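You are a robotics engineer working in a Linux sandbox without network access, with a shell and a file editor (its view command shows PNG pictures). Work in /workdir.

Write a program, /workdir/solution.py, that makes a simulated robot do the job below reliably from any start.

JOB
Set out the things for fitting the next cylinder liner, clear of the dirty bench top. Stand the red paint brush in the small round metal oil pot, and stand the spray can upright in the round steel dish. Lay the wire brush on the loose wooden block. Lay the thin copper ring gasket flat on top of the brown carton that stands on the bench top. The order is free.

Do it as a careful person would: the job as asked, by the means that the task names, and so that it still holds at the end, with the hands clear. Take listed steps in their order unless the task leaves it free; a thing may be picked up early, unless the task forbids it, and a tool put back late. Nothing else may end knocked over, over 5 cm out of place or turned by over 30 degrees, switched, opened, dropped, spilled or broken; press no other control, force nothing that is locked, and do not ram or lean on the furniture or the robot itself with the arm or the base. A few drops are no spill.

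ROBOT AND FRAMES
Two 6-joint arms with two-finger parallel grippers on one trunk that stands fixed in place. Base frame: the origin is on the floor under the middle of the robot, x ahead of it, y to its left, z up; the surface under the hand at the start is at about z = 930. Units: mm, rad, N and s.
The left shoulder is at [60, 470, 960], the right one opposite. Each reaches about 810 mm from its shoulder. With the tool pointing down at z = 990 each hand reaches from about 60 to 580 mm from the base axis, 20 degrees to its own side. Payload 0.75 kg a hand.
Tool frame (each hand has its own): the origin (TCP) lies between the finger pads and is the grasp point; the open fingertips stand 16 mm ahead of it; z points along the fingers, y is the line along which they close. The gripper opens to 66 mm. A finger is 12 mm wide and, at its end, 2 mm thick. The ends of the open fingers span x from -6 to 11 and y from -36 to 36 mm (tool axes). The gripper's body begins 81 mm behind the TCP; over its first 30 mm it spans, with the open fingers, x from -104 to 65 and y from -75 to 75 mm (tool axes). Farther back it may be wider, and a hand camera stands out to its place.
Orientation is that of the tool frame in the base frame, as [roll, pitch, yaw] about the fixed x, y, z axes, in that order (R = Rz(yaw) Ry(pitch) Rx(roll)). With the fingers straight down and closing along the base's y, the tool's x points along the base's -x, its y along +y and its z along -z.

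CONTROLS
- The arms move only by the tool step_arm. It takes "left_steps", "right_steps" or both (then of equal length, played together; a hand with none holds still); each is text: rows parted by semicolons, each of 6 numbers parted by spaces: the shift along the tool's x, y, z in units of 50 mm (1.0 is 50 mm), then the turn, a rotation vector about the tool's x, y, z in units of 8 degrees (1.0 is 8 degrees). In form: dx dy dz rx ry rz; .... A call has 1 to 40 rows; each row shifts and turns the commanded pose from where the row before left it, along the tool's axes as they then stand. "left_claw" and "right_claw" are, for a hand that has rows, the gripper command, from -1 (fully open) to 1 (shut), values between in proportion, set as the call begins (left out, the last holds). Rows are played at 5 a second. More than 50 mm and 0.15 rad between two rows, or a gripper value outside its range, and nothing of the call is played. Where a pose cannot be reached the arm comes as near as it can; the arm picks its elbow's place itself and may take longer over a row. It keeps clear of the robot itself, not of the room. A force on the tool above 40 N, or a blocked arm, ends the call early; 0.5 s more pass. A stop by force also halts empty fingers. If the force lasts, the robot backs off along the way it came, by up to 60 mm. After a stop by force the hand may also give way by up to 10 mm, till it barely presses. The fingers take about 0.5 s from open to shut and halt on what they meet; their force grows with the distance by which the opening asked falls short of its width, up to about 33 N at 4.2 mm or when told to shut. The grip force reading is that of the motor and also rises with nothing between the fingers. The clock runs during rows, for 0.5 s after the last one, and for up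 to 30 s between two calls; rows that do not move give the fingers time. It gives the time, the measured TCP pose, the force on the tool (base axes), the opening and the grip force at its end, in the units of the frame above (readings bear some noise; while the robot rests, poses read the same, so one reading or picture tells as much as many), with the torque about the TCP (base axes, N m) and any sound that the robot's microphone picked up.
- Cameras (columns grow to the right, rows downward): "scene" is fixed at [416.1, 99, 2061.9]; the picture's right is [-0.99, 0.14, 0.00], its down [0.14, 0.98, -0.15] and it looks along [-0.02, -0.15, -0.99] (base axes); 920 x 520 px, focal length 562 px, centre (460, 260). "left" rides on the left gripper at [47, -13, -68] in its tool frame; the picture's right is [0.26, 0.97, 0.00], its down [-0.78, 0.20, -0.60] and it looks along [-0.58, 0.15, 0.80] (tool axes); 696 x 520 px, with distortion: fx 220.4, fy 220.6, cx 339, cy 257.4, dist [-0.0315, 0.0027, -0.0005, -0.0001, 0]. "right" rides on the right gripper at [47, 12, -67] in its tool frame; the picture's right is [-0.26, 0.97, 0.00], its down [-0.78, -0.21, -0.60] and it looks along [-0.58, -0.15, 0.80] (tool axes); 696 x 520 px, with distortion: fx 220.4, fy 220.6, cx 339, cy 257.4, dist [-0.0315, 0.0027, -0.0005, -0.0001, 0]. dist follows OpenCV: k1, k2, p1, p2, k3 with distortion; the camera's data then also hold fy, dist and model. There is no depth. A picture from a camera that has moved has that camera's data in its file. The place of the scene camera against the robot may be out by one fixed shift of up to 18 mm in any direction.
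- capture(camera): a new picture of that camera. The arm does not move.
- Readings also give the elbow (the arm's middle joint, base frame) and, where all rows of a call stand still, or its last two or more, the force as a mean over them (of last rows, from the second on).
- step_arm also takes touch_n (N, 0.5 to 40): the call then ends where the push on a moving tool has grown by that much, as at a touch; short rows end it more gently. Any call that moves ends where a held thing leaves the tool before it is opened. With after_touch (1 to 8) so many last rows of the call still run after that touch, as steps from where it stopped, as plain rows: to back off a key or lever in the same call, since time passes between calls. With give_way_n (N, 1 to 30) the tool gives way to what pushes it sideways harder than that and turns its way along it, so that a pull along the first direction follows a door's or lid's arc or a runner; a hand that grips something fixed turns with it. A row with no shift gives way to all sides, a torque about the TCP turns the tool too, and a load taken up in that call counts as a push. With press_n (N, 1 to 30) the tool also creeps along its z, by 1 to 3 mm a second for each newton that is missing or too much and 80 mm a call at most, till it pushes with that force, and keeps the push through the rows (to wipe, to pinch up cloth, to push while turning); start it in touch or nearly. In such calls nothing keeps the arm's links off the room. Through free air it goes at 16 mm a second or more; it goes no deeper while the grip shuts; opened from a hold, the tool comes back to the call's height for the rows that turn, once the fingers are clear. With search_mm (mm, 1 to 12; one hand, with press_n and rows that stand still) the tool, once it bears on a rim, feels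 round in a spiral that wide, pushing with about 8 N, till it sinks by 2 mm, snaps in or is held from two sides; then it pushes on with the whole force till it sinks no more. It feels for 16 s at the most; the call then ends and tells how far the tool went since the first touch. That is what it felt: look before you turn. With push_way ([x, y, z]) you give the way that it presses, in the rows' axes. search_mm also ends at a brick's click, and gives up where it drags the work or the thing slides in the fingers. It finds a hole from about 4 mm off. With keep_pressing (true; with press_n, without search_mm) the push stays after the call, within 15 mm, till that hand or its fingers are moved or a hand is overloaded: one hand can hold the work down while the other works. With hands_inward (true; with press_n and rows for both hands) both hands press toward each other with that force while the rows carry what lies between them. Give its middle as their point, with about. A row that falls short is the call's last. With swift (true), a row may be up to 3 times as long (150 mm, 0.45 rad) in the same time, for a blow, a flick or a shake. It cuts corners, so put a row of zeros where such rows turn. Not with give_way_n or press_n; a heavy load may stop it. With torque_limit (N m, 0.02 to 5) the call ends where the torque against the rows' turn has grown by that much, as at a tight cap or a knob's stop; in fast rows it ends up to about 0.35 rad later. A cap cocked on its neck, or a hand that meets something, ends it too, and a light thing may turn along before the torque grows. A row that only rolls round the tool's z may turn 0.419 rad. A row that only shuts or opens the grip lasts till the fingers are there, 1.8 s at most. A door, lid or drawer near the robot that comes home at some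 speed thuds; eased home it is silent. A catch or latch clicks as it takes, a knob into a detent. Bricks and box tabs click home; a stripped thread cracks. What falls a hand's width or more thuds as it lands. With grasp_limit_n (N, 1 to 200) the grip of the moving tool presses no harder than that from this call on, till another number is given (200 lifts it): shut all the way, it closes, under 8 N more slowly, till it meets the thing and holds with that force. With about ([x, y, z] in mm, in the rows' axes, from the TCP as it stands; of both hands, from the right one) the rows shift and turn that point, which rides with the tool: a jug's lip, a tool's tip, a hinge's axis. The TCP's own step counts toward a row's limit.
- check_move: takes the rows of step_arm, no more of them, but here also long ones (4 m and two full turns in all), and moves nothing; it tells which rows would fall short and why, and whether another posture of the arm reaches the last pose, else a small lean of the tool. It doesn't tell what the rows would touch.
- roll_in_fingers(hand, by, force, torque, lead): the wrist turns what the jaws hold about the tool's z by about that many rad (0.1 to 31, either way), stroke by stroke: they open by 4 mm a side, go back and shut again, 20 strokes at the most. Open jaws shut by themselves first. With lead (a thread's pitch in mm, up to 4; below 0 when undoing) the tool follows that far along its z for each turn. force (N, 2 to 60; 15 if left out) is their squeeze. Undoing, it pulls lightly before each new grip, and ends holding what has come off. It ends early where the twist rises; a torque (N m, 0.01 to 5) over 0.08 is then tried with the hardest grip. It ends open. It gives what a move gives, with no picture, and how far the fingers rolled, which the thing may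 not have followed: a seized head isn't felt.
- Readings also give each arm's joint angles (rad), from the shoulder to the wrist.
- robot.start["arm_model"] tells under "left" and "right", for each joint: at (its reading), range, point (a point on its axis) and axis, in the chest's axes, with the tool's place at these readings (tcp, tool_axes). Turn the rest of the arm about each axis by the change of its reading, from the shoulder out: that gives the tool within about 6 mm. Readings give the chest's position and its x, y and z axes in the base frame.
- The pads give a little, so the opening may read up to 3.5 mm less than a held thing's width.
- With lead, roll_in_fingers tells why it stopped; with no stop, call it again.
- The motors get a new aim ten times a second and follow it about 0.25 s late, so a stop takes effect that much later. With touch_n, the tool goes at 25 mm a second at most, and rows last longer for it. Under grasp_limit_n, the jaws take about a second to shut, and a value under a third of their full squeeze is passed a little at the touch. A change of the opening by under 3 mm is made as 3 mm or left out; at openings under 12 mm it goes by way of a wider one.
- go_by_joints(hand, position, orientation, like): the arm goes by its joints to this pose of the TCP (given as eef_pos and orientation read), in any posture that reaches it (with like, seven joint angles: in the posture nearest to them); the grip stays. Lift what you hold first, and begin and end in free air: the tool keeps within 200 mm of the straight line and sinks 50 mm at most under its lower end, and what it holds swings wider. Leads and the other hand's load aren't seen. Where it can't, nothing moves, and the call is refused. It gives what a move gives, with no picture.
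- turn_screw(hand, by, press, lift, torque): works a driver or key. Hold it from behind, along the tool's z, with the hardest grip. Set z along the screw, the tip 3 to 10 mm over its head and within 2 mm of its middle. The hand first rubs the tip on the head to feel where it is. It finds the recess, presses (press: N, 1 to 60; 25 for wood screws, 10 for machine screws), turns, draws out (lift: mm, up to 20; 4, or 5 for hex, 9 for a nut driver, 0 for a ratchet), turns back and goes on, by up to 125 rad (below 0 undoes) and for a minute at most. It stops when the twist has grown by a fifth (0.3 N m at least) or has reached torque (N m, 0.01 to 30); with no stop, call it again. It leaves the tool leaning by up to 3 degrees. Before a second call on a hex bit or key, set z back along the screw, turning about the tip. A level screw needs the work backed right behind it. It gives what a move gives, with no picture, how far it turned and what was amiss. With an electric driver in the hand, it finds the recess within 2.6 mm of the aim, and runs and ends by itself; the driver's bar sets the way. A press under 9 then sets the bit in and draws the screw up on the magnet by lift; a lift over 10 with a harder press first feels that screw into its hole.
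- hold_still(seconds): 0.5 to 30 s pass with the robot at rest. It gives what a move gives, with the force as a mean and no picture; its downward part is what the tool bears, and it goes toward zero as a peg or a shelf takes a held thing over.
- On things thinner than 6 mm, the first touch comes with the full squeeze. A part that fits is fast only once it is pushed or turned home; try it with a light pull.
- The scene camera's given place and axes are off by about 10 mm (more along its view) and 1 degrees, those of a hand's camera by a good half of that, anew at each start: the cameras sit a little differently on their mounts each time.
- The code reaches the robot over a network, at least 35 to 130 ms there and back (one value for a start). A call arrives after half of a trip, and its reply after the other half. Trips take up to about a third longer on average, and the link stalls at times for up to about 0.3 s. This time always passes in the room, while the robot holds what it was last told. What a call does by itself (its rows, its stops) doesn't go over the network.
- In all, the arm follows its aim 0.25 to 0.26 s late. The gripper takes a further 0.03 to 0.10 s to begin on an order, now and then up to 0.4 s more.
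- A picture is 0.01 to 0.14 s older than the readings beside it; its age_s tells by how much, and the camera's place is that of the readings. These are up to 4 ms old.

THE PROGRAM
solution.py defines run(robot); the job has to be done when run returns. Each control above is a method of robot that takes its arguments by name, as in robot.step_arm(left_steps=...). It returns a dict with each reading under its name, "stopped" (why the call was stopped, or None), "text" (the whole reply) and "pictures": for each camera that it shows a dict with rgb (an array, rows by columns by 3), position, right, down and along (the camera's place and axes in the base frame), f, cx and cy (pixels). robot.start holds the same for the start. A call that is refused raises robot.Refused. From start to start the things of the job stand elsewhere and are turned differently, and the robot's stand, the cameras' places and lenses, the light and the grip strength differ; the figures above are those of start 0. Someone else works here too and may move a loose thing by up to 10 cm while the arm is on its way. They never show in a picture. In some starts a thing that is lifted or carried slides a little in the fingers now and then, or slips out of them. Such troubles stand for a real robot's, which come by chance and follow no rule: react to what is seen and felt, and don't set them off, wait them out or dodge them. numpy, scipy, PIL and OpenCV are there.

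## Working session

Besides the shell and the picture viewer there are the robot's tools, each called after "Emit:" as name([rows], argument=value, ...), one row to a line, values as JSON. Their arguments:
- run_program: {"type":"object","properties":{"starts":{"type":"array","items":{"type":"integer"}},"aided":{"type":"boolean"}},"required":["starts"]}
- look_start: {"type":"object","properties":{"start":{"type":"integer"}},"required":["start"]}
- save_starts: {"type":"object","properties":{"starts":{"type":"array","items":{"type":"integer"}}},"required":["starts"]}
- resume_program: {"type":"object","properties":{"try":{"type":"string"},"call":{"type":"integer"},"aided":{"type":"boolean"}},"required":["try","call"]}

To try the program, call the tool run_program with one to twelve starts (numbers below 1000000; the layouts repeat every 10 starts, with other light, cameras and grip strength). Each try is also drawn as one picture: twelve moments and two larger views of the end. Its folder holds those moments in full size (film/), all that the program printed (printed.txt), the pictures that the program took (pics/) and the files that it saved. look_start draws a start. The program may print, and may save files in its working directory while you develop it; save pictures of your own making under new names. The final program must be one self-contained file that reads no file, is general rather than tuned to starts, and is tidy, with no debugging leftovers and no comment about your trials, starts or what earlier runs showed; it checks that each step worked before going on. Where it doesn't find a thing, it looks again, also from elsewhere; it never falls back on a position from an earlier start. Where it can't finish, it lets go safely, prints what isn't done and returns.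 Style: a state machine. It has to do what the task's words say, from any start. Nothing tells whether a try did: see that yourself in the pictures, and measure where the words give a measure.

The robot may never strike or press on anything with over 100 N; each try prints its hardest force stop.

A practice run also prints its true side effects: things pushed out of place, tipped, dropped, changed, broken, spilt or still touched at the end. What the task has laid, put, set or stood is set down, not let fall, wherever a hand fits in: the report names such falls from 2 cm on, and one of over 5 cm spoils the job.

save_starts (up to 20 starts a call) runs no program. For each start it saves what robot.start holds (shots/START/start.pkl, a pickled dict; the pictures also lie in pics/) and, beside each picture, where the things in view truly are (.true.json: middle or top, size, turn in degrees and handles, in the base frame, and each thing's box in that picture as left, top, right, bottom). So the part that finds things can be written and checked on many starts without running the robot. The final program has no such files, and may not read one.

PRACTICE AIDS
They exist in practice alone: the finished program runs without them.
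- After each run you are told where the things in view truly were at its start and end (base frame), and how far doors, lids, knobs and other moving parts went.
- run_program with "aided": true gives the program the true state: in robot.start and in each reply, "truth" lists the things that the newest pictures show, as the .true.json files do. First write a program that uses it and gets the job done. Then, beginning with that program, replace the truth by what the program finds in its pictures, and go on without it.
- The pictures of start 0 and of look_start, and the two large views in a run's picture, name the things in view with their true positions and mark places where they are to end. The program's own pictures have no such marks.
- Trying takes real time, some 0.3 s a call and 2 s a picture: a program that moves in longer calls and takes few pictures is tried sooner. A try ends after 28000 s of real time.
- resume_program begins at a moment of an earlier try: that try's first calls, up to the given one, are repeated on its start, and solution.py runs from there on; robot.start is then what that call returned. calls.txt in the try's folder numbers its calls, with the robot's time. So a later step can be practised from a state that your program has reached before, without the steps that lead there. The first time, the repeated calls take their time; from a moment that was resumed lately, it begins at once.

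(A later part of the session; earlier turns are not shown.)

View /workdir/dev/m0.png

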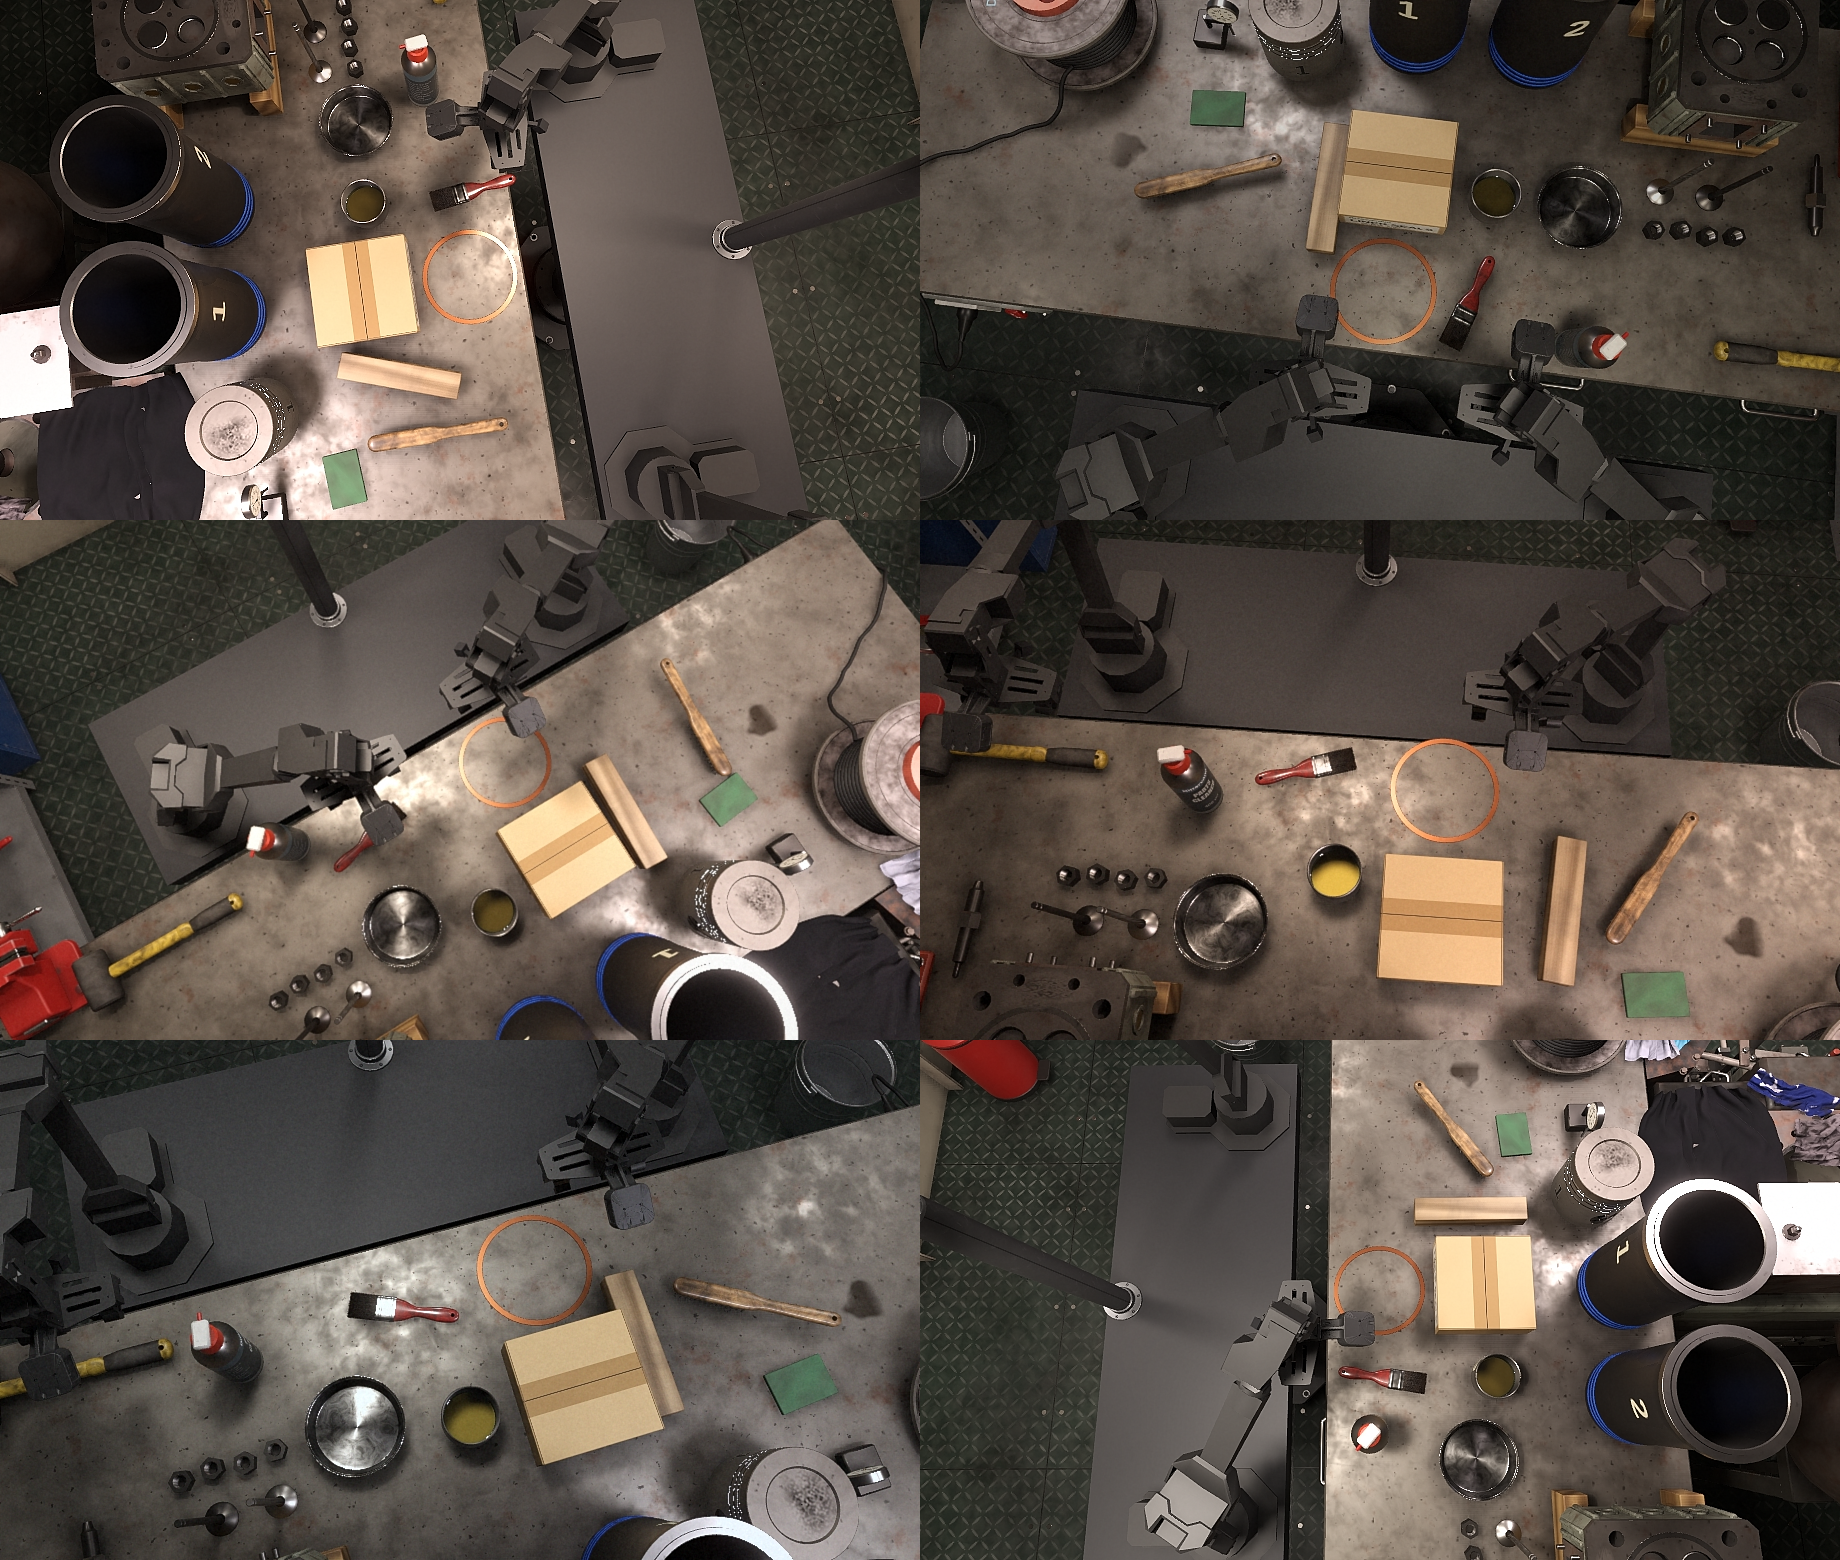

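View /workdir/dev/m1.png

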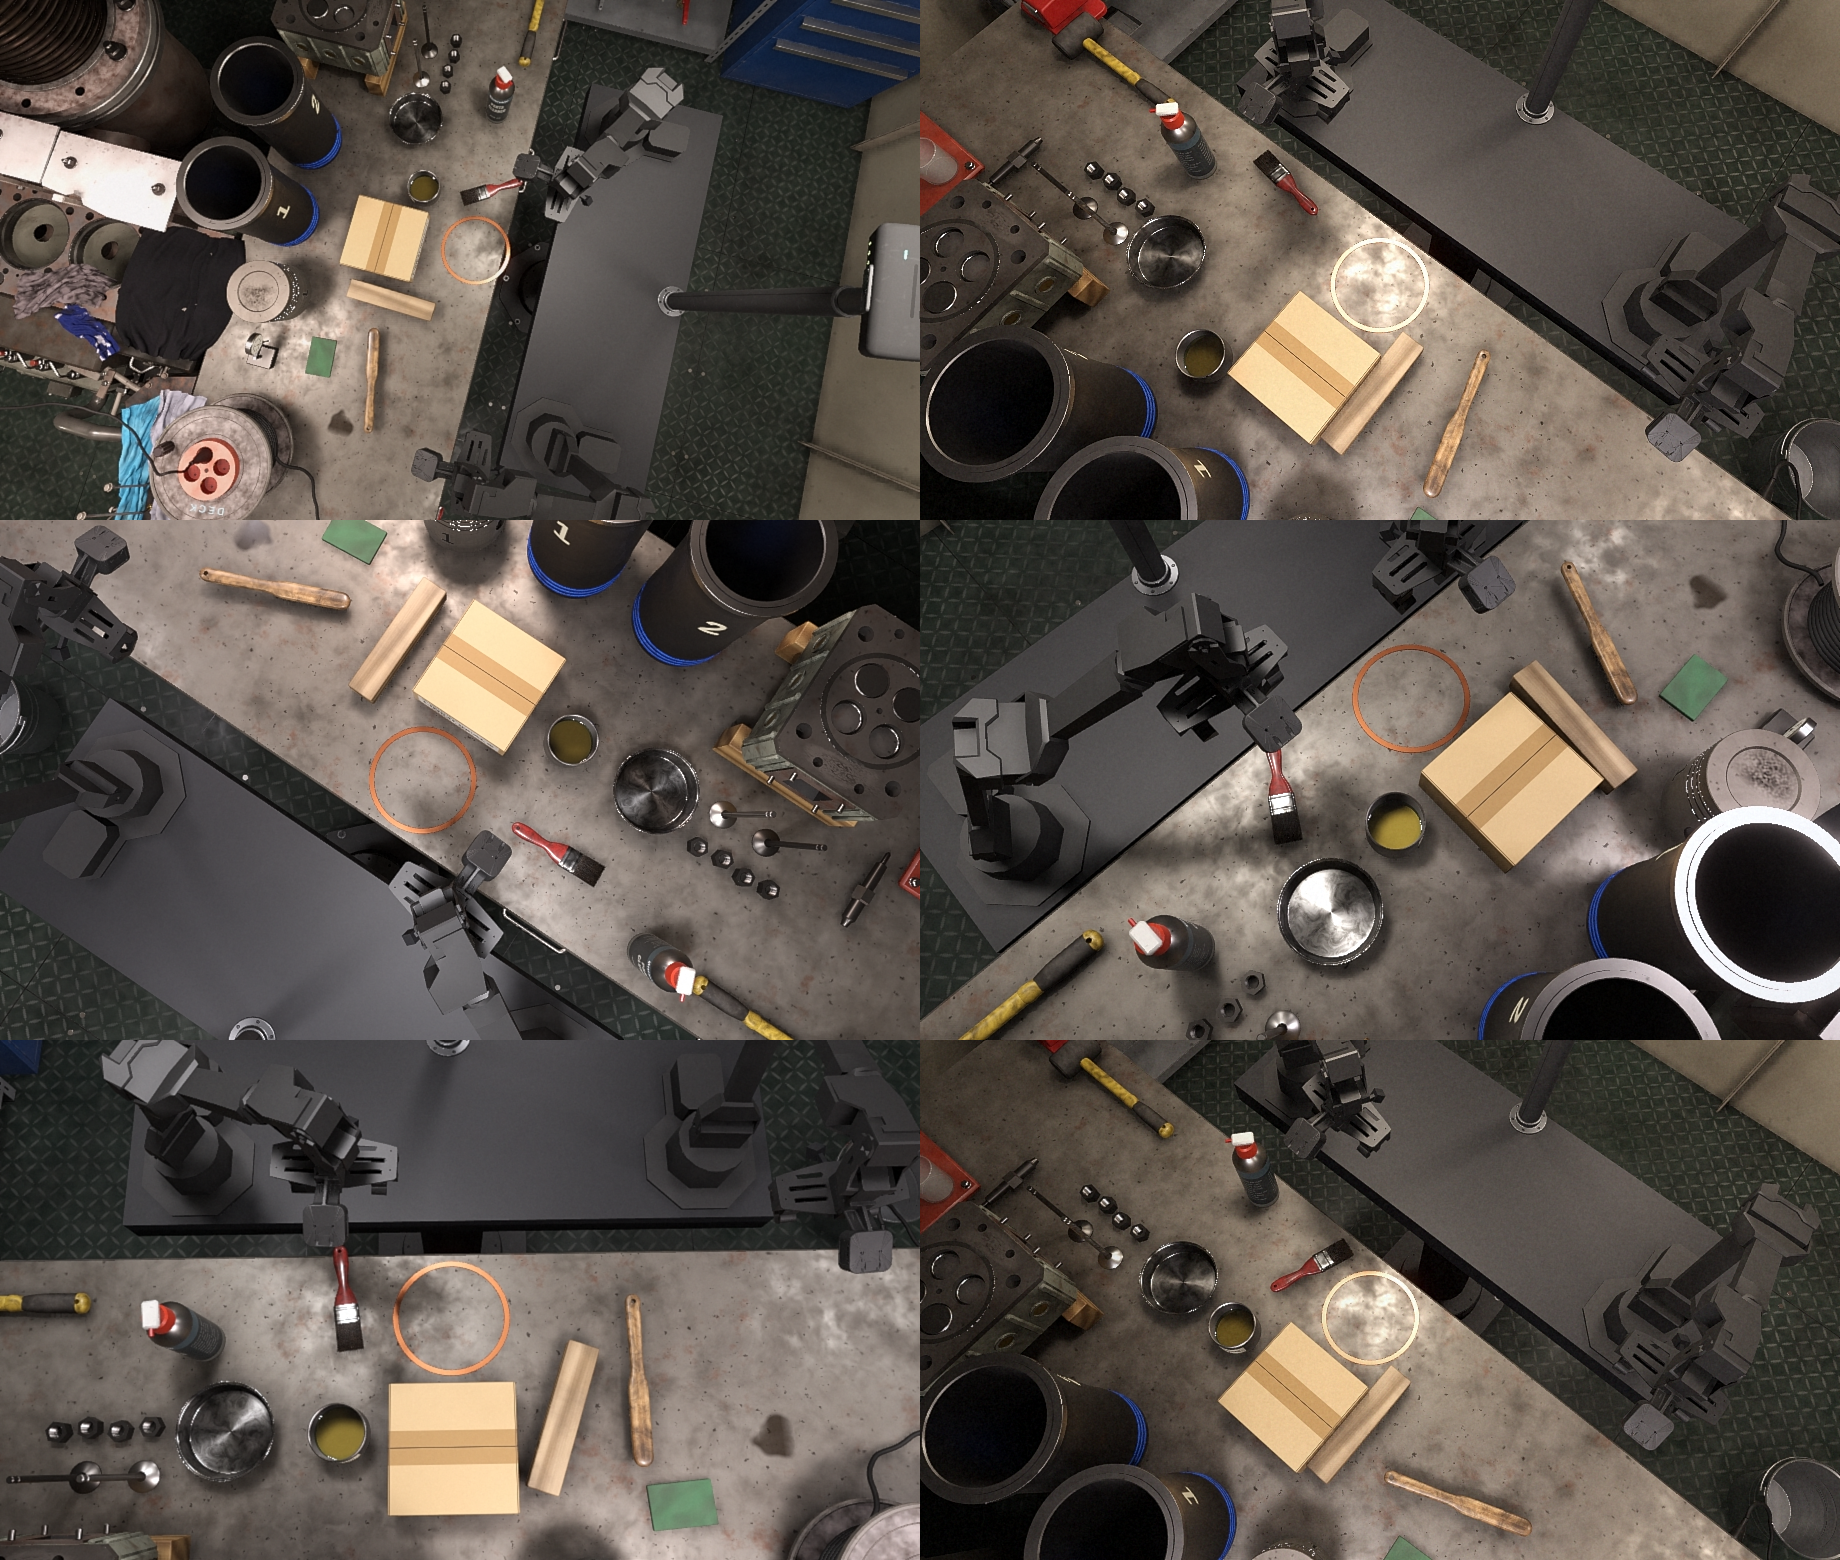

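```bash
cd /workdir; python3 - <<'E'
import cv2,numpy as np,json
def crop(s,cam,name,pad=14,size=300):
    im=cv2.imread(f'shots/{s}/pics/000_{cam}.png')
    t=[x for x in json.load(open(f'shots/{s}/pics/000_{cam}.true.json'))['things'] if x['name']==name]
    if not t: return np.zeros((size,size,3),np.uint8)
    l,tp,r,b=t[0]['box']; c=((l+r)/2,(tp+b)/2); h=max(r-l,b-tp)/2+pad
    M=np.array([[2*h/size,0,c[0]-h],[0,2*h/size,c[1]-h]])
    return cv2.warpAffine(im,M,(size,size),flags=cv2.INTER_CUBIC|cv2.WARP_INVERSE_MAP)
rows=[]
for n in ['spray can','paint brush','oil pot','wire brush']:
    rows.append(np.hstack([crop(s,'scene',n) for s in (3,4,7,14,17)]))
cv2.imwrite('dev/z.png',np.vstack(rows))
ims=[cv2.imread(f'shots/{s}/pics/000_{c}.png') for s,c in ((1,'right'),(1,'left'),(7,'right'),(3,'right'))]
cv2.imwrite('dev/h.png',np.vstack([np.hstack(ims[:2]),np.hstack(ims[2:])]))
E
```

```text
(no output)
```

View /workdir/dev/z.png

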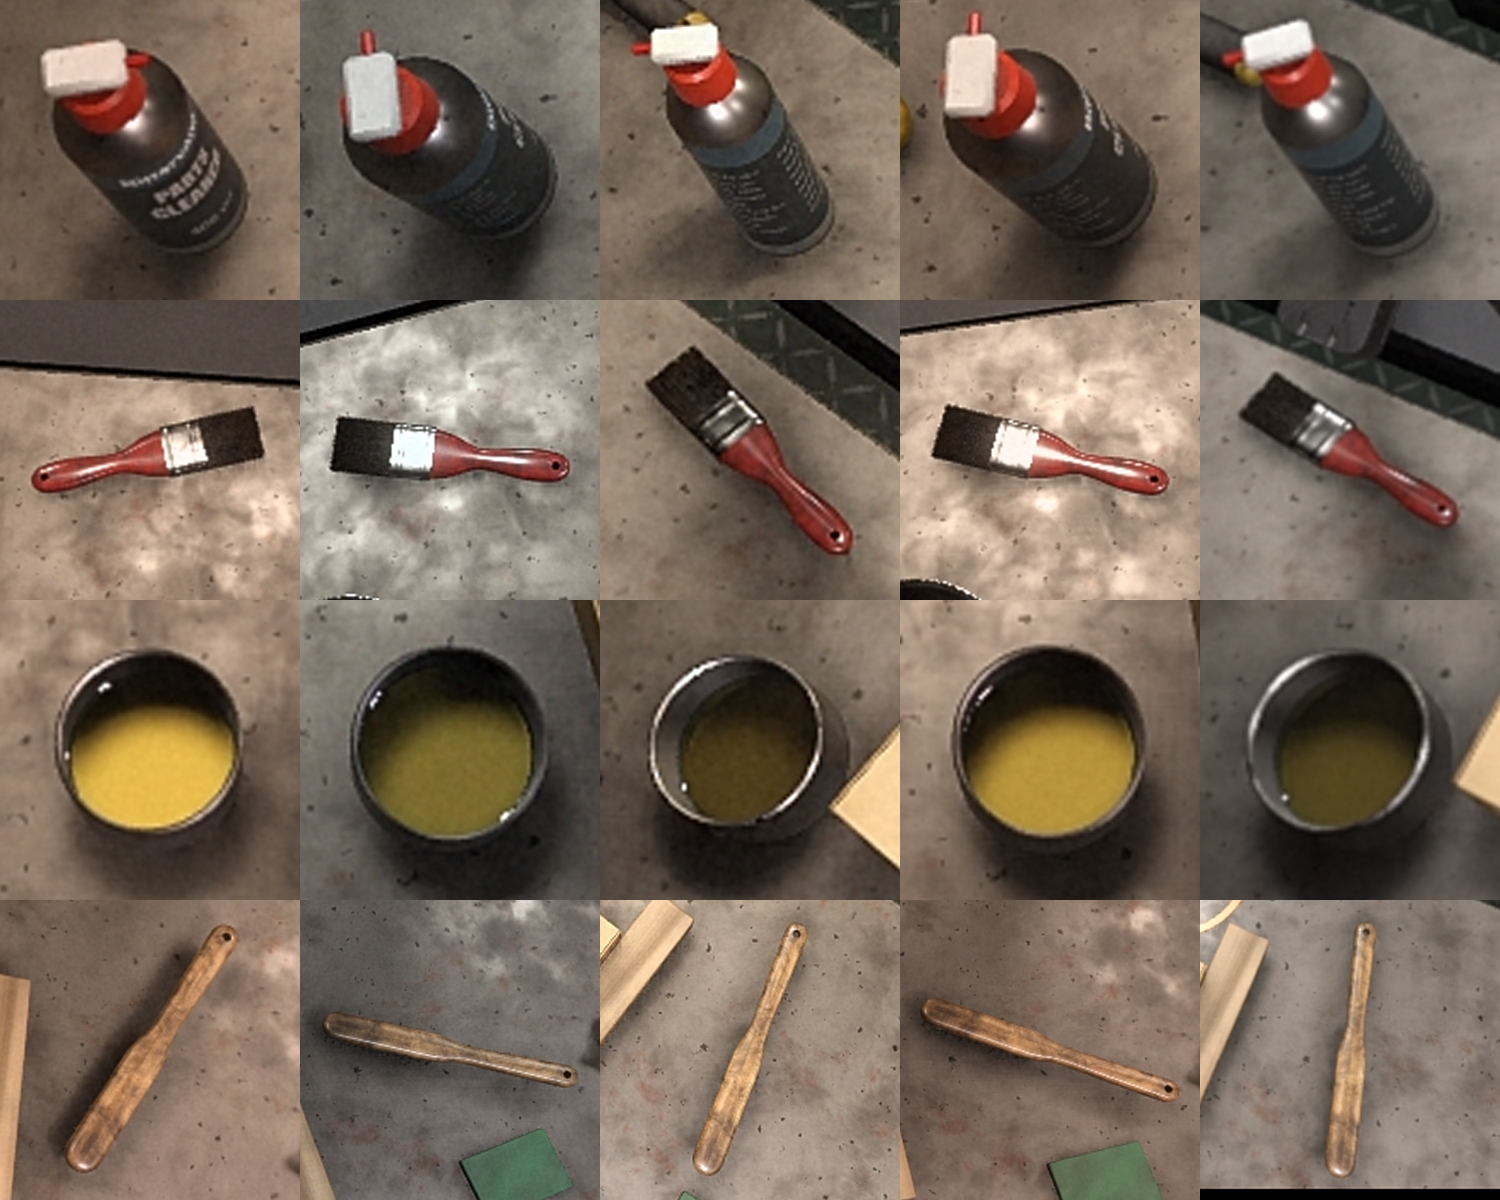

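View /workdir/dev/h.png

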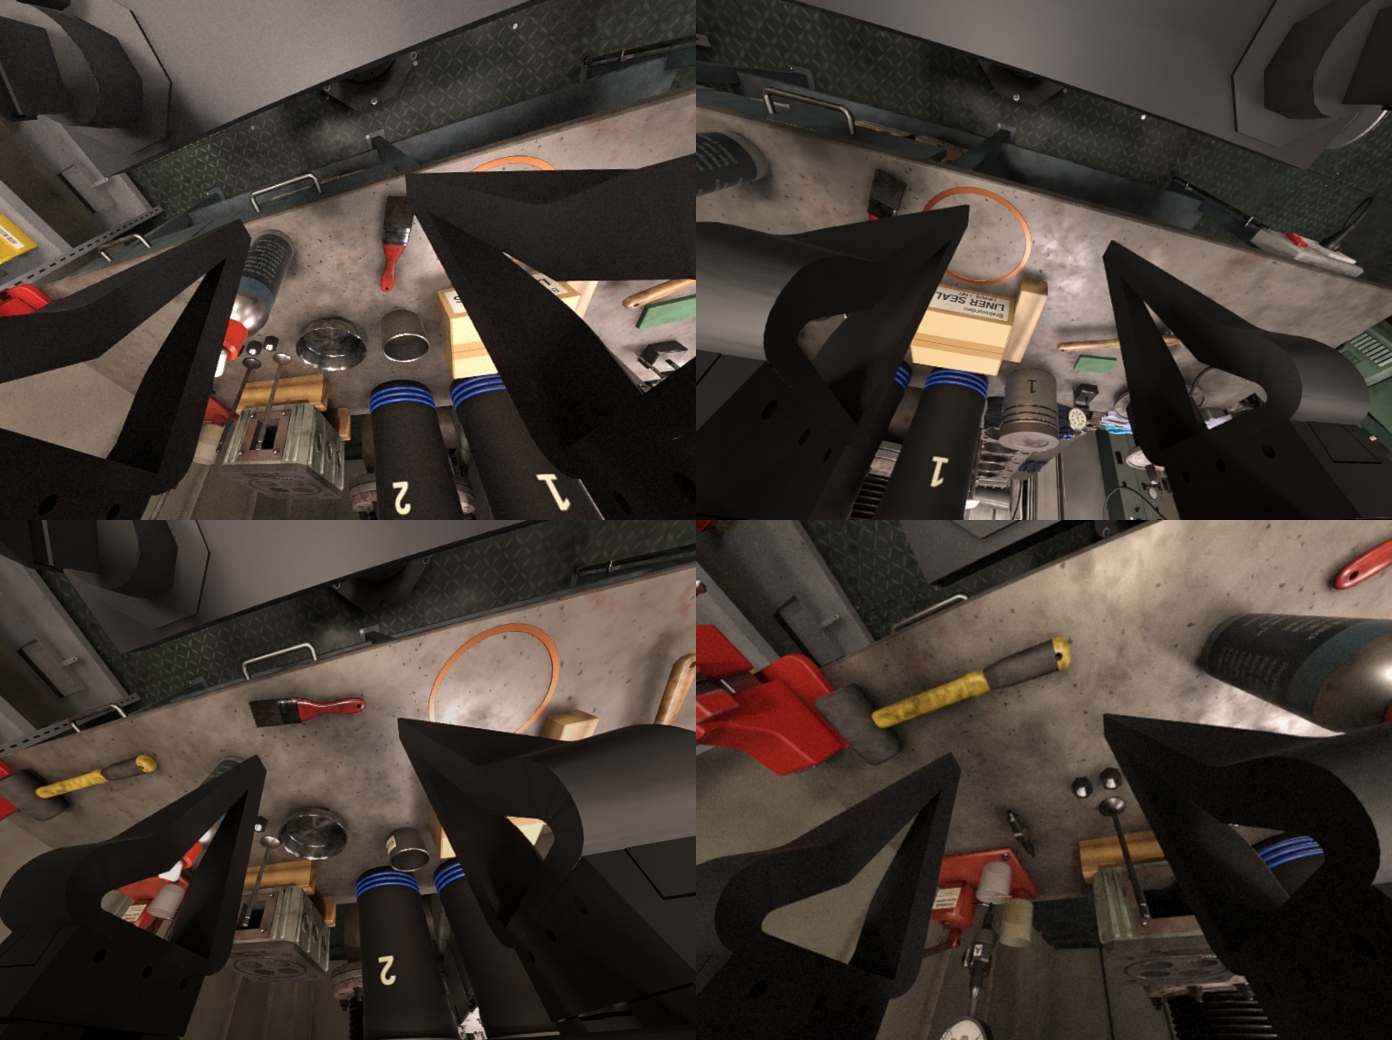

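```bash
cd /workdir; python3 - <<'E'
import pickle,numpy as np
from scipy.spatial.transform import Rotation as Ro
np.set_printoptions(precision=3,suppress=True,linewidth=200)
for s in range(20):
    d=pickle.load(open(f'shots/{s}/start.pkl','rb'))
    for h in ('left','right'):
        R=Ro.from_euler('xyz',d[h+'_orientation']).as_matrix();p=np.array(d[h+'_eef_pos'])
        c=d['pictures'][h]
        print(s,h,(R.T@(c['position']-p)).round(1),R.T@c['along'],R.T@c['right'],c['f'],c['cx'],c['cy'],c.get('dist'),c['rgb'].shape,c.get('model'))
    print('   scene',d['pictures']['scene'].keys(),d['pictures']['scene']['rgb'].shape)
E
```

```text
0 left [ 48.7 -13.8 -68.1] [-0.576  0.154  0.803] [ 0.257  0.966 -0.   ] 220.4 339.0 257.4 [-0.032  0.003 -0.001 -0.     0.   ] (520, 696, 3) radial
0 right [ 47.1  12.7 -66.6] [-0.576 -0.152  0.804] [-0.254  0.967  0.   ] 220.4 339.0 257.4 [-0.032  0.003 -0.001 -0.     0.   ] (520, 696, 3) radial
   scene dict_keys(['position', 'right', 'down', 'along', 'f', 'cx', 'cy', 'age_s', 'rgb']) (520, 920, 3)
1 left [ 47.6 -14.  -68.1] [-0.579  0.153  0.801] [ 0.256  0.967 -0.001] 220.4 339.0 257.4 [-0.032  0.003 -0.001 -0.     0.   ] (520, 696, 3) radial
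1 right [ 47.8  12.7 -67. ] [-0.578 -0.15   0.802] [-0.254  0.967 -0.002] 220.4 339.0 257.4 [-0.032  0.003 -0.001 -0.     0.   ] (520, 696, 3) radial
   scene dict_keys(['position', 'right', 'down', 'along', 'f', 'cx', 'cy', 'age_s', 'rgb']) (520, 920, 3)
2 left [ 46.8 -13.2 -68.1] [-0.577  0.153  0.802] [0.258 0.966 0.001] 220.4 339.0 257.4 [-0.032  0.003 -0.001 -0.     0.   ] (520, 696, 3) radial
2 right [ 47.2  12.7 -67.3] [-0.578 -0.153  0.801] [-0.255  0.967  0.001] 220.4 339.0 257.4 [-0.032  0.003 -0.001 -0.     0.   ] (520, 696, 3) radial
   scene dict_keys(['position', 'right', 'down', 'along', 'f', 'cx', 'cy', 'age_s', 'rgb']) (520, 920, 3)
3 left [ 47.7 -11.2 -67.8] [-0.577  0.151  0.802] [0.254 0.967 0.   ] 220.4 339.0 257.4 [-0.032  0.003 -0.001 -0.     0.   ] (520, 696, 3) radial
3 right [ 47.5  12.6 -67. ] [-0.575 -0.154  0.803] [-0.258  0.966  0.001] 220.4 339.0 257.4 [-0.032  0.003 -0.001 -0.     0.   ] (520, 696, 3) radial
   scene dict_keys(['position', 'right', 'down', 'along', 'f', 'cx', 'cy', 'age_s', 'rgb']) (520, 920, 3)
4 left [ 48.2 -13.7 -67.9] [-0.577  0.153  0.802] [ 0.254  0.967 -0.001] 220.4 339.0 257.4 [-0.032  0.003 -0.001 -0.     0.   ] (520, 696, 3) radial
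4 right [ 47.7  13.  -67.1] [-0.577 -0.153  0.802] [-0.258  0.966 -0.002] 220.4 339.0 257.4 [-0.032  0.003 -0.001 -0.     0.   ] (520, 696, 3) radial
   scene dict_keys(['position', 'right', 'down', 'along', 'f', 'cx', 'cy', 'age_s', 'rgb']) (520, 920, 3)
5 left [ 46.5 -13.6 -68.2] [-0.577  0.153  0.802] [0.257 0.966 0.001] 220.4 339.0 257.4 [-0.032  0.003 -0.001 -0.     0.   ] (520, 696, 3) radial
5 right [ 47.6  12.6 -66.9] [-0.577 -0.153  0.802] [-0.256  0.967  0.   ] 220.4 339.0 257.4 [-0.032  0.003 -0.001 -0.     0.   ] (520, 696, 3) radial
   scene dict_keys(['position', 'right', 'down', 'along', 'f', 'cx', 'cy', 'age_s', 'rgb']) (520, 920, 3)
6 left [ 48.2 -11.2 -68.1] [-0.579  0.152  0.801] [0.255 0.967 0.001] 220.4 339.0 257.4 [-0.032  0.003 -0.001 -0.     0.   ] (520, 696, 3) radial
6 right [ 47.4  12.6 -67.1] [-0.578 -0.154  0.801] [-0.257  0.966  0.   ] 220.4 339.0 257.4 [-0.032  0.003 -0.001 -0.     0.   ] (520, 696, 3) radial
   scene dict_keys(['position', 'right', 'down', 'along', 'f', 'cx', 'cy', 'age_s', 'rgb']) (520, 920, 3)
7 left [ 46.6 -14.2 -68.3] [-0.577  0.151  0.803] [0.256 0.967 0.001] 220.4 339.0 257.4 [-0.032  0.003 -0.001 -0.     0.   ] (520, 696, 3) radial
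7 right [ 47.5  12.4 -66.8] [-0.576 -0.154  0.803] [-0.257  0.967  0.002] 220.4 339.0 257.4 [-0.032  0.003 -0.001 -0.     0.   ] (520, 696, 3) radial
   scene dict_keys(['position', 'right', 'down', 'along', 'f', 'cx', 'cy', 'age_s', 'rgb']) (520, 920, 3)
8 left [ 46.3 -11.8 -68.5] [-0.578  0.152  0.802] [0.255 0.967 0.001] 220.4 339.0 257.4 [-0.032  0.003 -0.001 -0.     0.   ] (520, 696, 3) radial
8 right [ 47.4  12.4 -67.4] [-0.577 -0.153  0.802] [-0.256  0.967 -0.   ] 220.4 339.0 257.4 [-0.032  0.003 -0.001 -0.     0.   ] (520, 696, 3) radial
   scene dict_keys(['position', 'right', 'down', 'along', 'f', 'cx', 'cy', 'age_s', 'rgb']) (520, 920, 3)
9 left [ 47.2 -11.4 -68.1] [-0.577  0.153  0.803] [0.257 0.966 0.001] 220.4 339.0 257.4 [-0.032  0.003 -0.001 -0.     0.   ] (520, 696, 3) radial
9 right [ 47.3  12.8 -67.3] [-0.577 -0.153  0.802] [-0.255  0.967  0.002] 220.4 339.0 257.4 [-0.032  0.003 -0.001 -0.     0.   ] (520, 696, 3) radial
   scene dict_keys(['position', 'right', 'down', 'along', 'f', 'cx', 'cy', 'age_s', 'rgb']) (520, 920, 3)
10 left [ 48.3 -13.7 -67.9] [-0.578  0.152  0.802] [0.255 0.967 0.   ] 220.4 339.0 257.4 [-0.032  0.003 -0.001 -0.     0.   ] (520, 696, 3) radial
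10 right [ 47.6  12.8 -67.4] [-0.578 -0.154  0.801] [-0.257  0.966  0.001] 220.4 339.0 257.4 [-0.032  0.003 -0.001 -0.     0.   ] (520, 696, 3) radial
   scene dict_keys(['position', 'right', 'down', 'along', 'f', 'cx', 'cy', 'age_s', 'rgb']) (520, 920, 3)
11 left [ 48.4 -13.3 -67.8] [-0.578  0.153  0.802] [ 0.256  0.967 -0.   ] 220.4 339.0 257.4 [-0.032  0.003 -0.001 -0.     0.   ] (520, 696, 3) radial
11 right [ 47.4  12.7 -67.4] [-0.577 -0.153  0.802] [-0.258  0.966 -0.002] 220.4 339.0 257.4 [-0.032  0.003 -0.001 -0.     0.   ] (520, 696, 3) radial
   scene dict_keys(['position', 'right', 'down', 'along', 'f', 'cx', 'cy', 'age_s', 'rgb']) (520, 920, 3)
12 left [ 48.2 -11.5 -68.4] [-0.576  0.152  0.803] [0.257 0.966 0.001] 220.4 339.0 257.4 [-0.032  0.003 -0.001 -0.     0.   ] (520, 696, 3) radial
12 right [ 47.6  12.3 -67.3] [-0.577 -0.152  0.803] [-0.256  0.967 -0.   ] 220.4 339.0 257.4 [-0.032  0.003 -0.001 -0.     0.   ] (520, 696, 3) radial
   scene dict_keys(['position', 'right', 'down', 'along', 'f', 'cx', 'cy', 'age_s', 'rgb']) (520, 920, 3)
13 left [ 46.3 -12.8 -68.1] [-0.577  0.152  0.802] [0.256 0.967 0.   ] 220.4 339.0 257.4 [-0.032  0.003 -0.001 -0.     0.   ] (520, 696, 3) radial
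13 right [ 47.5  12.  -67.3] [-0.576 -0.154  0.803] [-0.256  0.967  0.001] 220.4 339.0 257.4 [-0.032  0.003 -0.001 -0.     0.   ] (520, 696, 3) radial
   scene dict_keys(['position', 'right', 'down', 'along', 'f', 'cx', 'cy', 'age_s', 'rgb']) (520, 920, 3)
14 left [ 46.7 -13.7 -68.1] [-0.576  0.153  0.803] [0.257 0.966 0.   ] 220.4 339.0 257.4 [-0.032  0.003 -0.001 -0.     0.   ] (520, 696, 3) radial
14 right [ 47.7  12.7 -67.2] [-0.576 -0.154  0.803] [-0.256  0.967  0.001] 220.4 339.0 257.4 [-0.032  0.003 -0.001 -0.     0.   ] (520, 696, 3) radial
   scene dict_keys(['position', 'right', 'down', 'along', 'f', 'cx', 'cy', 'age_s', 'rgb']) (520, 920, 3)
15 left [ 46.8 -13.6 -68.1] [-0.578  0.153  0.802] [ 0.256  0.967 -0.   ] 220.4 339.0 257.4 [-0.032  0.003 -0.001 -0.     0.   ] (520, 696, 3) radial
15 right [ 47.5  12.8 -67.1] [-0.578 -0.153  0.801] [-0.256  0.967  0.   ] 220.4 339.0 257.4 [-0.032  0.003 -0.001 -0.     0.   ] (520, 696, 3) radial
   scene dict_keys(['position', 'right', 'down', 'along', 'f', 'cx', 'cy', 'age_s', 'rgb']) (520, 920, 3)
16 left [ 45.9 -11.4 -65.1] [-0.577  0.153  0.802] [ 0.255  0.967 -0.001] 220.4 339.0 257.4 [-0.032  0.003 -0.001 -0.     0.   ] (520, 696, 3) radial
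16 right [ 47.7  12.9 -67.1] [-0.577 -0.153  0.802] [-0.258  0.966 -0.001] 220.4 339.0 257.4 [-0.032  0.003 -0.001 -0.     0.   ] (520, 696, 3) radial
   scene dict_keys(['position', 'right', 'down', 'along', 'f', 'cx', 'cy', 'age_s', 'rgb']) (520, 920, 3)
17 left [ 45.9 -12.6 -68. ] [-0.576  0.153  0.803] [ 0.255  0.967 -0.001] 220.4 339.0 257.4 [-0.032  0.003 -0.001 -0.     0.   ] (520, 696, 3) radial
17 right [ 47.5  12.4 -67.2] [-0.576 -0.153  0.803] [-0.256  0.967  0.001] 220.4 339.0 257.4 [-0.032  0.003 -0.001 -0.     0.   ] (520, 696, 3) radial
   scene dict_keys(['position', 'right', 'down', 'along', 'f', 'cx', 'cy', 'age_s', 'rgb']) (520, 920, 3)
18 left [ 49.  -13.2 -67.7] [-0.578  0.152  0.802] [0.256 0.967 0.001] 220.4 339.0 257.4 [-0.032  0.003 -0.001 -0.     0.   ] (520, 696, 3) radial
18 right [ 47.6  12.8 -67. ] [-0.577 -0.154  0.802] [-0.256  0.967  0.002] 220.4 339.0 257.4 [-0.032  0.003 -0.001 -0.     0.   ] (520, 696, 3) radial
   scene dict_keys(['position', 'right', 'down', 'along', 'f', 'cx', 'cy', 'age_s', 'rgb']) (520, 920, 3)
19 left [ 47.5 -11.1 -67.9] [-0.578  0.152  0.802] [0.256 0.967 0.001] 220.4 339.0 257.4 [-0.032  0.003 -0.001 -0.     0.   ] (520, 696, 3) radial
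19 right [ 47.3  12.6 -67.3] [-0.577 -0.152  0.803] [-0.255  0.967 -0.   ] 220.4 339.0 257.4 [-0.032  0.003 -0.001 -0.     0.   ] (520, 696, 3) radial
   scene dict_keys(['position', 'right', 'down', 'along', 'f', 'cx', 'cy', 'age_s', 'rgb']) (520, 920, 3)
```

```bash
cd /workdir; cat > dev/explib.py <<'E'
import numpy as np, pickle, time
from scipy.spatial.transform import Rotation as Ro
np.set_printoptions(precision=2, suppress=True, linewidth=200)
LOG=[]
def keep(tag,r,**k):
    e={a:b for a,b in r.items() if a not in('pictures','text')}
    e['pictures']={c:dict(p) for c,p in r.get('pictures',{}).items()}
    e['tag']=tag; e.update(k); LOG.append(e)
def dump():
    pickle.dump(LOG,open('log.pkl','wb'))
def pose(r,h):
    return np.array(r[h+'_eef_pos'],float),Ro.from_euler('xyz',r[h+'_orientation']).as_matrix()
def toolR(yaw=0,tilt=0,roll=0):
    """yaw: heading the fingers lean to; tilt from straight down; roll about the tool's z (deg)"""
    D=np.array([[-1,0,0],[0,1,0],[0,0,-1.]])
    return Ro.from_euler('z',yaw,degrees=True).as_matrix()@Ro.from_euler('y',-tilt,degrees=True).as_matrix()@D@Ro.from_euler('z',roll,degrees=True).as_matrix()
def rows(p0,R0,p1,R1,step=30,turn=0.12):
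    rv=Ro.from_matrix(R0.T@R1).as_rotvec()
    n=int(max(1,np.ceil(np.linalg.norm(p1-p0)/step),np.ceil(np.linalg.norm(rv)/turn)))
    out=[];R=R0
    for i in range(n):
        out.append(np.r_[R.T@(p1-p0)/n/50,np.degrees(rv/n)/8]); R=R@Ro.from_rotvec(rv/n).as_matrix()
    return out
def txt(rs): return '; '.join(' '.join('%.5f'%v for v in r) for r in rs)
class Bot:
    def __init__(s,robot):
        s.robot=robot; s.r=robot.start; s.cmd={h:pose(s.r,h) for h in('left','right')}
        keep('start',s.r)
    def go(s,h,p,R=None,claw=None,step=30,turn=0.12,still=0,tag='',**k):
        p0,R0=s.cmd[h]; R=R0 if R is None else R; p=np.array(p,float)
        rs=rows(p0,R0,p,R,step,turn)+[np.zeros(6)]*still
        for i in range(0,len(rs),40):
            a={h+'_steps':txt(rs[i:i+40])}
            if claw is not None: a[h+'_claw']=claw
            s.r=s.robot.step_arm(**a,**k)
            if s.r['stopped']: break
        s.cmd[h]=(p,R)
        if s.r['stopped']: s.cmd[h]=pose(s.r,h)
        q,Q=pose(s.r,h)
        print(tag,h,'t',s.r['time_s'],'cmd',p,'err',q-p,np.degrees(Ro.from_matrix(Q@R.T).as_rotvec()),'F',s.r[h+'_wrist_force'],'w',s.r[h+'_grip_width'],s.r[h+'_grasp_force'],s.r['stopped'],list(s.r.get('pictures',{})))
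        keep(tag,s.r,cmd=(h,p,R))
        return s.r
    def cap(s,c,tag=''):
        r=s.robot.capture(camera=c); keep(tag,r); return r
    def truth(s,name,r=None):
        r=r or s.r
        t=r['truth']; t=t['things'] if isinstance(t,dict) else t
        return [x for x in t if x['name']==name][0]
E
cat > dev/e1.py <<'E'
def run(robot):
    b=Bot(robot)
    print(robot.start.keys()); print(robot.start.get('truth'))
    print([m for m in dir(robot) if not m.startswith('_')])
    for i in range(3):
        r=b.go('right',b.cmd['right'][0],tag='zero')
    print(r['text']); print(r.keys())
    r=b.cap('scene'); print(r['text']); print(r.keys())
    b.go('right',[330,-200,1100],toolR(0,0),tag='a')
    for i in range(3):
        r=b.go('right',b.cmd['right'][0],tag='zero')
    b.cap('right')
    b.go('right',[330,-180,1020],toolR(0,0),tag='b')
    b.cap('right')
    b.go('right',[330,-180,1020],toolR(0,0),claw=0,still=3,tag='half')
    b.cap('right')
    b.go('right',[330,-180,1020],toolR(0,0),claw=1,still=3,tag='shut')
    b.cap('right')
    b.go('right',[330,-180,1020],toolR(0,0),claw=-1,still=3,tag='open')
    b.go('right',[450,-180,1100],toolR(20,20),tag='c')
    b.cap('right'); b.cap('scene')
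    b.go('left',[380,400,1080],toolR(0,0),tag='l1')
    b.go('left',[450,420,1010],toolR(-90,0),tag='l2')
    b.cap('left')
    b.go('left',[380,200,1100],toolR(-60,0),tag='l3')
    b.go('left',[380,100,1020],toolR(-60,0),tag='l4')
    b.cap('left'); b.cap('scene')
    print(robot.check_move(left_steps='0 0 -1 0 0 0; -10 0 0 0 0 0')['text'])
    dump()
E
cat dev/explib.py dev/e1.py > solution.py
```

```text
(no output)
```

Emit:
run_program(starts=[0], aided=true)

```text
start 0: the program ran to its end; ended at 23 s after 27 calls; force stops 0; side effects: none; picture: runs/002_start0/film.png
truly, at the start (base frame, mm): paint brush middle [347.0, -174.0, 937.0], turned 8.0 degrees; oil pot middle [565.0, -173.0, 960.0], turned 83.0 degrees; spray can middle [415.0, -399.0, 1029.0], turned 47.0 degrees; steel parts dish middle [559.0, -346.0, 951.0], turned -3.0 degrees; wire brush middle [490.0, 290.0, 950.0], turned 0.0 degrees; wooden block middle [545.0, 171.0, 950.0], turned 161.0 degrees; copper gasket middle [380.0, 0.0, 931.0], turned -90.0 degrees; liner seals box middle [590.0, 0.0, 965.0], turned -90.0 degrees; spray button middle [416.0, -399.0, 1138.0], slid to -0.0 (shut 0.0, open 4.0); spanner drawer middle [422.0, -335.0, 800.0], slid to 0.0 (shut 0.0, open 340.0); head nut middle [550.0, -470.0, 940.0], turned -90.0 degrees
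truly, at the end (base frame, mm): paint brush middle [347.0, -174.0, 937.0], turned 8.0 degrees; oil pot middle [565.0, -173.0, 960.0], turned 83.0 degrees; spray can middle [415.0, -399.0, 1029.0], turned 47.0 degrees; steel parts dish middle [559.0, -346.0, 951.0], turned -3.0 degrees; wire brush middle [490.0, 290.0, 950.0], turned 0.0 degrees; wooden block middle [545.0, 171.0, 950.0], turned 161.0 degrees; copper gasket middle [380.0, 0.0, 931.0], turned -90.0 degrees; liner seals box middle [590.0, 0.0, 965.0], turned -90.0 degrees; spray button middle [416.0, -399.0, 1138.0], slid to -0.0 (shut 0.0, open 4.0); spanner drawer middle [422.0, -335.0, 800.0], slid to 0.0 (shut 0.0, open 340.0); head nut middle [550.0, -470.0, 940.0], turned -90.0 degrees; inlet valve middle [625.0, -480.0, 1024.0], turned -90.0 degrees; head nut middle [556.0, -518.0, 940.0], turned -73.0 degrees; scouring pad middle [680.0, 350.0, 935.0]; head nut middle [550.0, -566.0, 940.0], turned -56.0 degrees; cylinder liner middle [880.0, -225.0, 1096.0], turned -75.0 degrees
truly, parts that move: spray button slides from 0 (shut) to 4 (open) mm: -0 at the start, -0 to -0 on the way, -0 at the end; spanner drawer slides from 0 (shut) to 340 (open) mm: 0 at the start, 0 to 0 on the way, 0 at the end; gauge plunger slides from 0 (shut) to 10 (open) mm: 2 at the start, 2 to 2 on the way, 2 at the end
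867, 0.157, 0.0, 0.962, -0.002, 2.032, 0.864]
right_elbow: [128.0, -389.0, 1247.0]
right joints allow a turn about the tool's z of: [2.094, -3.84]
chest position: [0.2, 0.1, 959.9]
chest axes: [[1.0, 0.0, 0.0], [0.0, 1.0, 0.0], [0.0, 0.0, 1.0]]
dict_keys(['stopped', 'text', 'time_s', 'left_eef_pos', 'left_orientation', 'left_wrist_force', 'left_mean force', 'left_wrist_torque', 'left_grip_width', 'left_grasp_force', 'left_joint angles', 'left_elbow', 'right_eef_pos', 'right_orientation', 'right_wrist_force', 'right_mean force', 'right_wrist_torque', 'right_grip_width', 'right_grasp_force', 'right_joint angles', 'right_elbow', "right joints allow a turn about the tool's z of", 'chest position', 'chest axes', 'truth', 'pictures'])
taken
dict_keys(['stopped', 'text', 'taken', 'truth', 'pictures'])
a right t 3.6 cmd [ 330. -200. 1100.] err [ 1.2  2.5 -6.9] [-1.12  0.97  0.1 ] F [12.7, 14.4, 8.6] w 65.9 0.0 None []
zero right t 4.4 cmd [ 330. -200. 1100.] err [ 1.3  2.  -6.9] [-0.61  0.69  0.09] F [8.4, 8.7, 2.2] w 65.9 0.1 None []
zero right t 5.1 cmd [ 330. -200. 1100.] err [ 1.4  2.  -6.5] [-0.61  0.69  0.03] F [7.0, 8.3, 1.8] w 65.9 0.0 None []
zero right t 5.9 cmd [ 330. -200. 1100.] err [ 1.3  1.9 -6.5] [-0.61  0.69  0.03] F [6.9, 7.5, 2.0] w 65.9 0.0 None []
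b right t 7.1 cmd [ 330. -180. 1020.] err [ 0.2 -1.6  7.1] [ 0.49 -0.4   0.09] F [2.7, 0.7, 6.3] w 65.9 0.1 None []
half right t 8.8 cmd [ 330. -180. 1020.] err [-0.2 -1.   5.3] [ 0.61 -0.29 -0.03] F [1.1, 2.7, 6.3] w 32.9 0.0 None []
shut right t 10.4 cmd [ 330. -180. 1020.] err [-1.  -0.2  5. ] [ 0.61 -0.4  -0.02] F [0.5, 0.5, 6.4] w 0.0 26.3 None []
open right t 12.2 cmd [ 330. -180. 1020.] err [-0.9  0.2  4.1] [ 0.72 -0.4  -0.02] F [2.7, 3.0, 5.9] w 65.9 0.1 None []
c right t 13.8 cmd [ 450. -180. 1100.] err [-4.8 -0.8  0.7] [ 0.07  0.7  -0.03] F [-13.7, -9.8, -8.5] w 65.9 0.2 None []
l1 left t 15.4 cmd [ 380.  400. 1080.] err [-0.8  1.6  4.1] [ 0.09 -0.17  0.09] F [1.5, -0.2, 6.7] w 65.9 0.1 None []
l2 left t 18.8 cmd [ 450.  420. 1010.] err [-3.5  0.1  0.2] [0.17 0.49 0.3 ] F [-14.5, 1.2, -3.6] w 65.9 0.1 None []
l3 left t 21.2 cmd [ 380.  200. 1100.] err [-0.5  2.7 -2.3] [ 0.51 -0.08 -0.31] F [-13.7, 11.1, -11.8] w 65.9 0.1 None []
l4 left t 22.8 cmd [ 380.  100. 1020.] err [-1.8  4.6 -1.8] [ 0.98  0.26 -0.31] F [-13.3, 16.1, -6.4] w 65.9 0.1 None []
left hand would fall short: row 2 (row 2: the arm is stretched; short by 469.0 mm and 0.0 rad; no clear posture reaches the last pose from here)
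```

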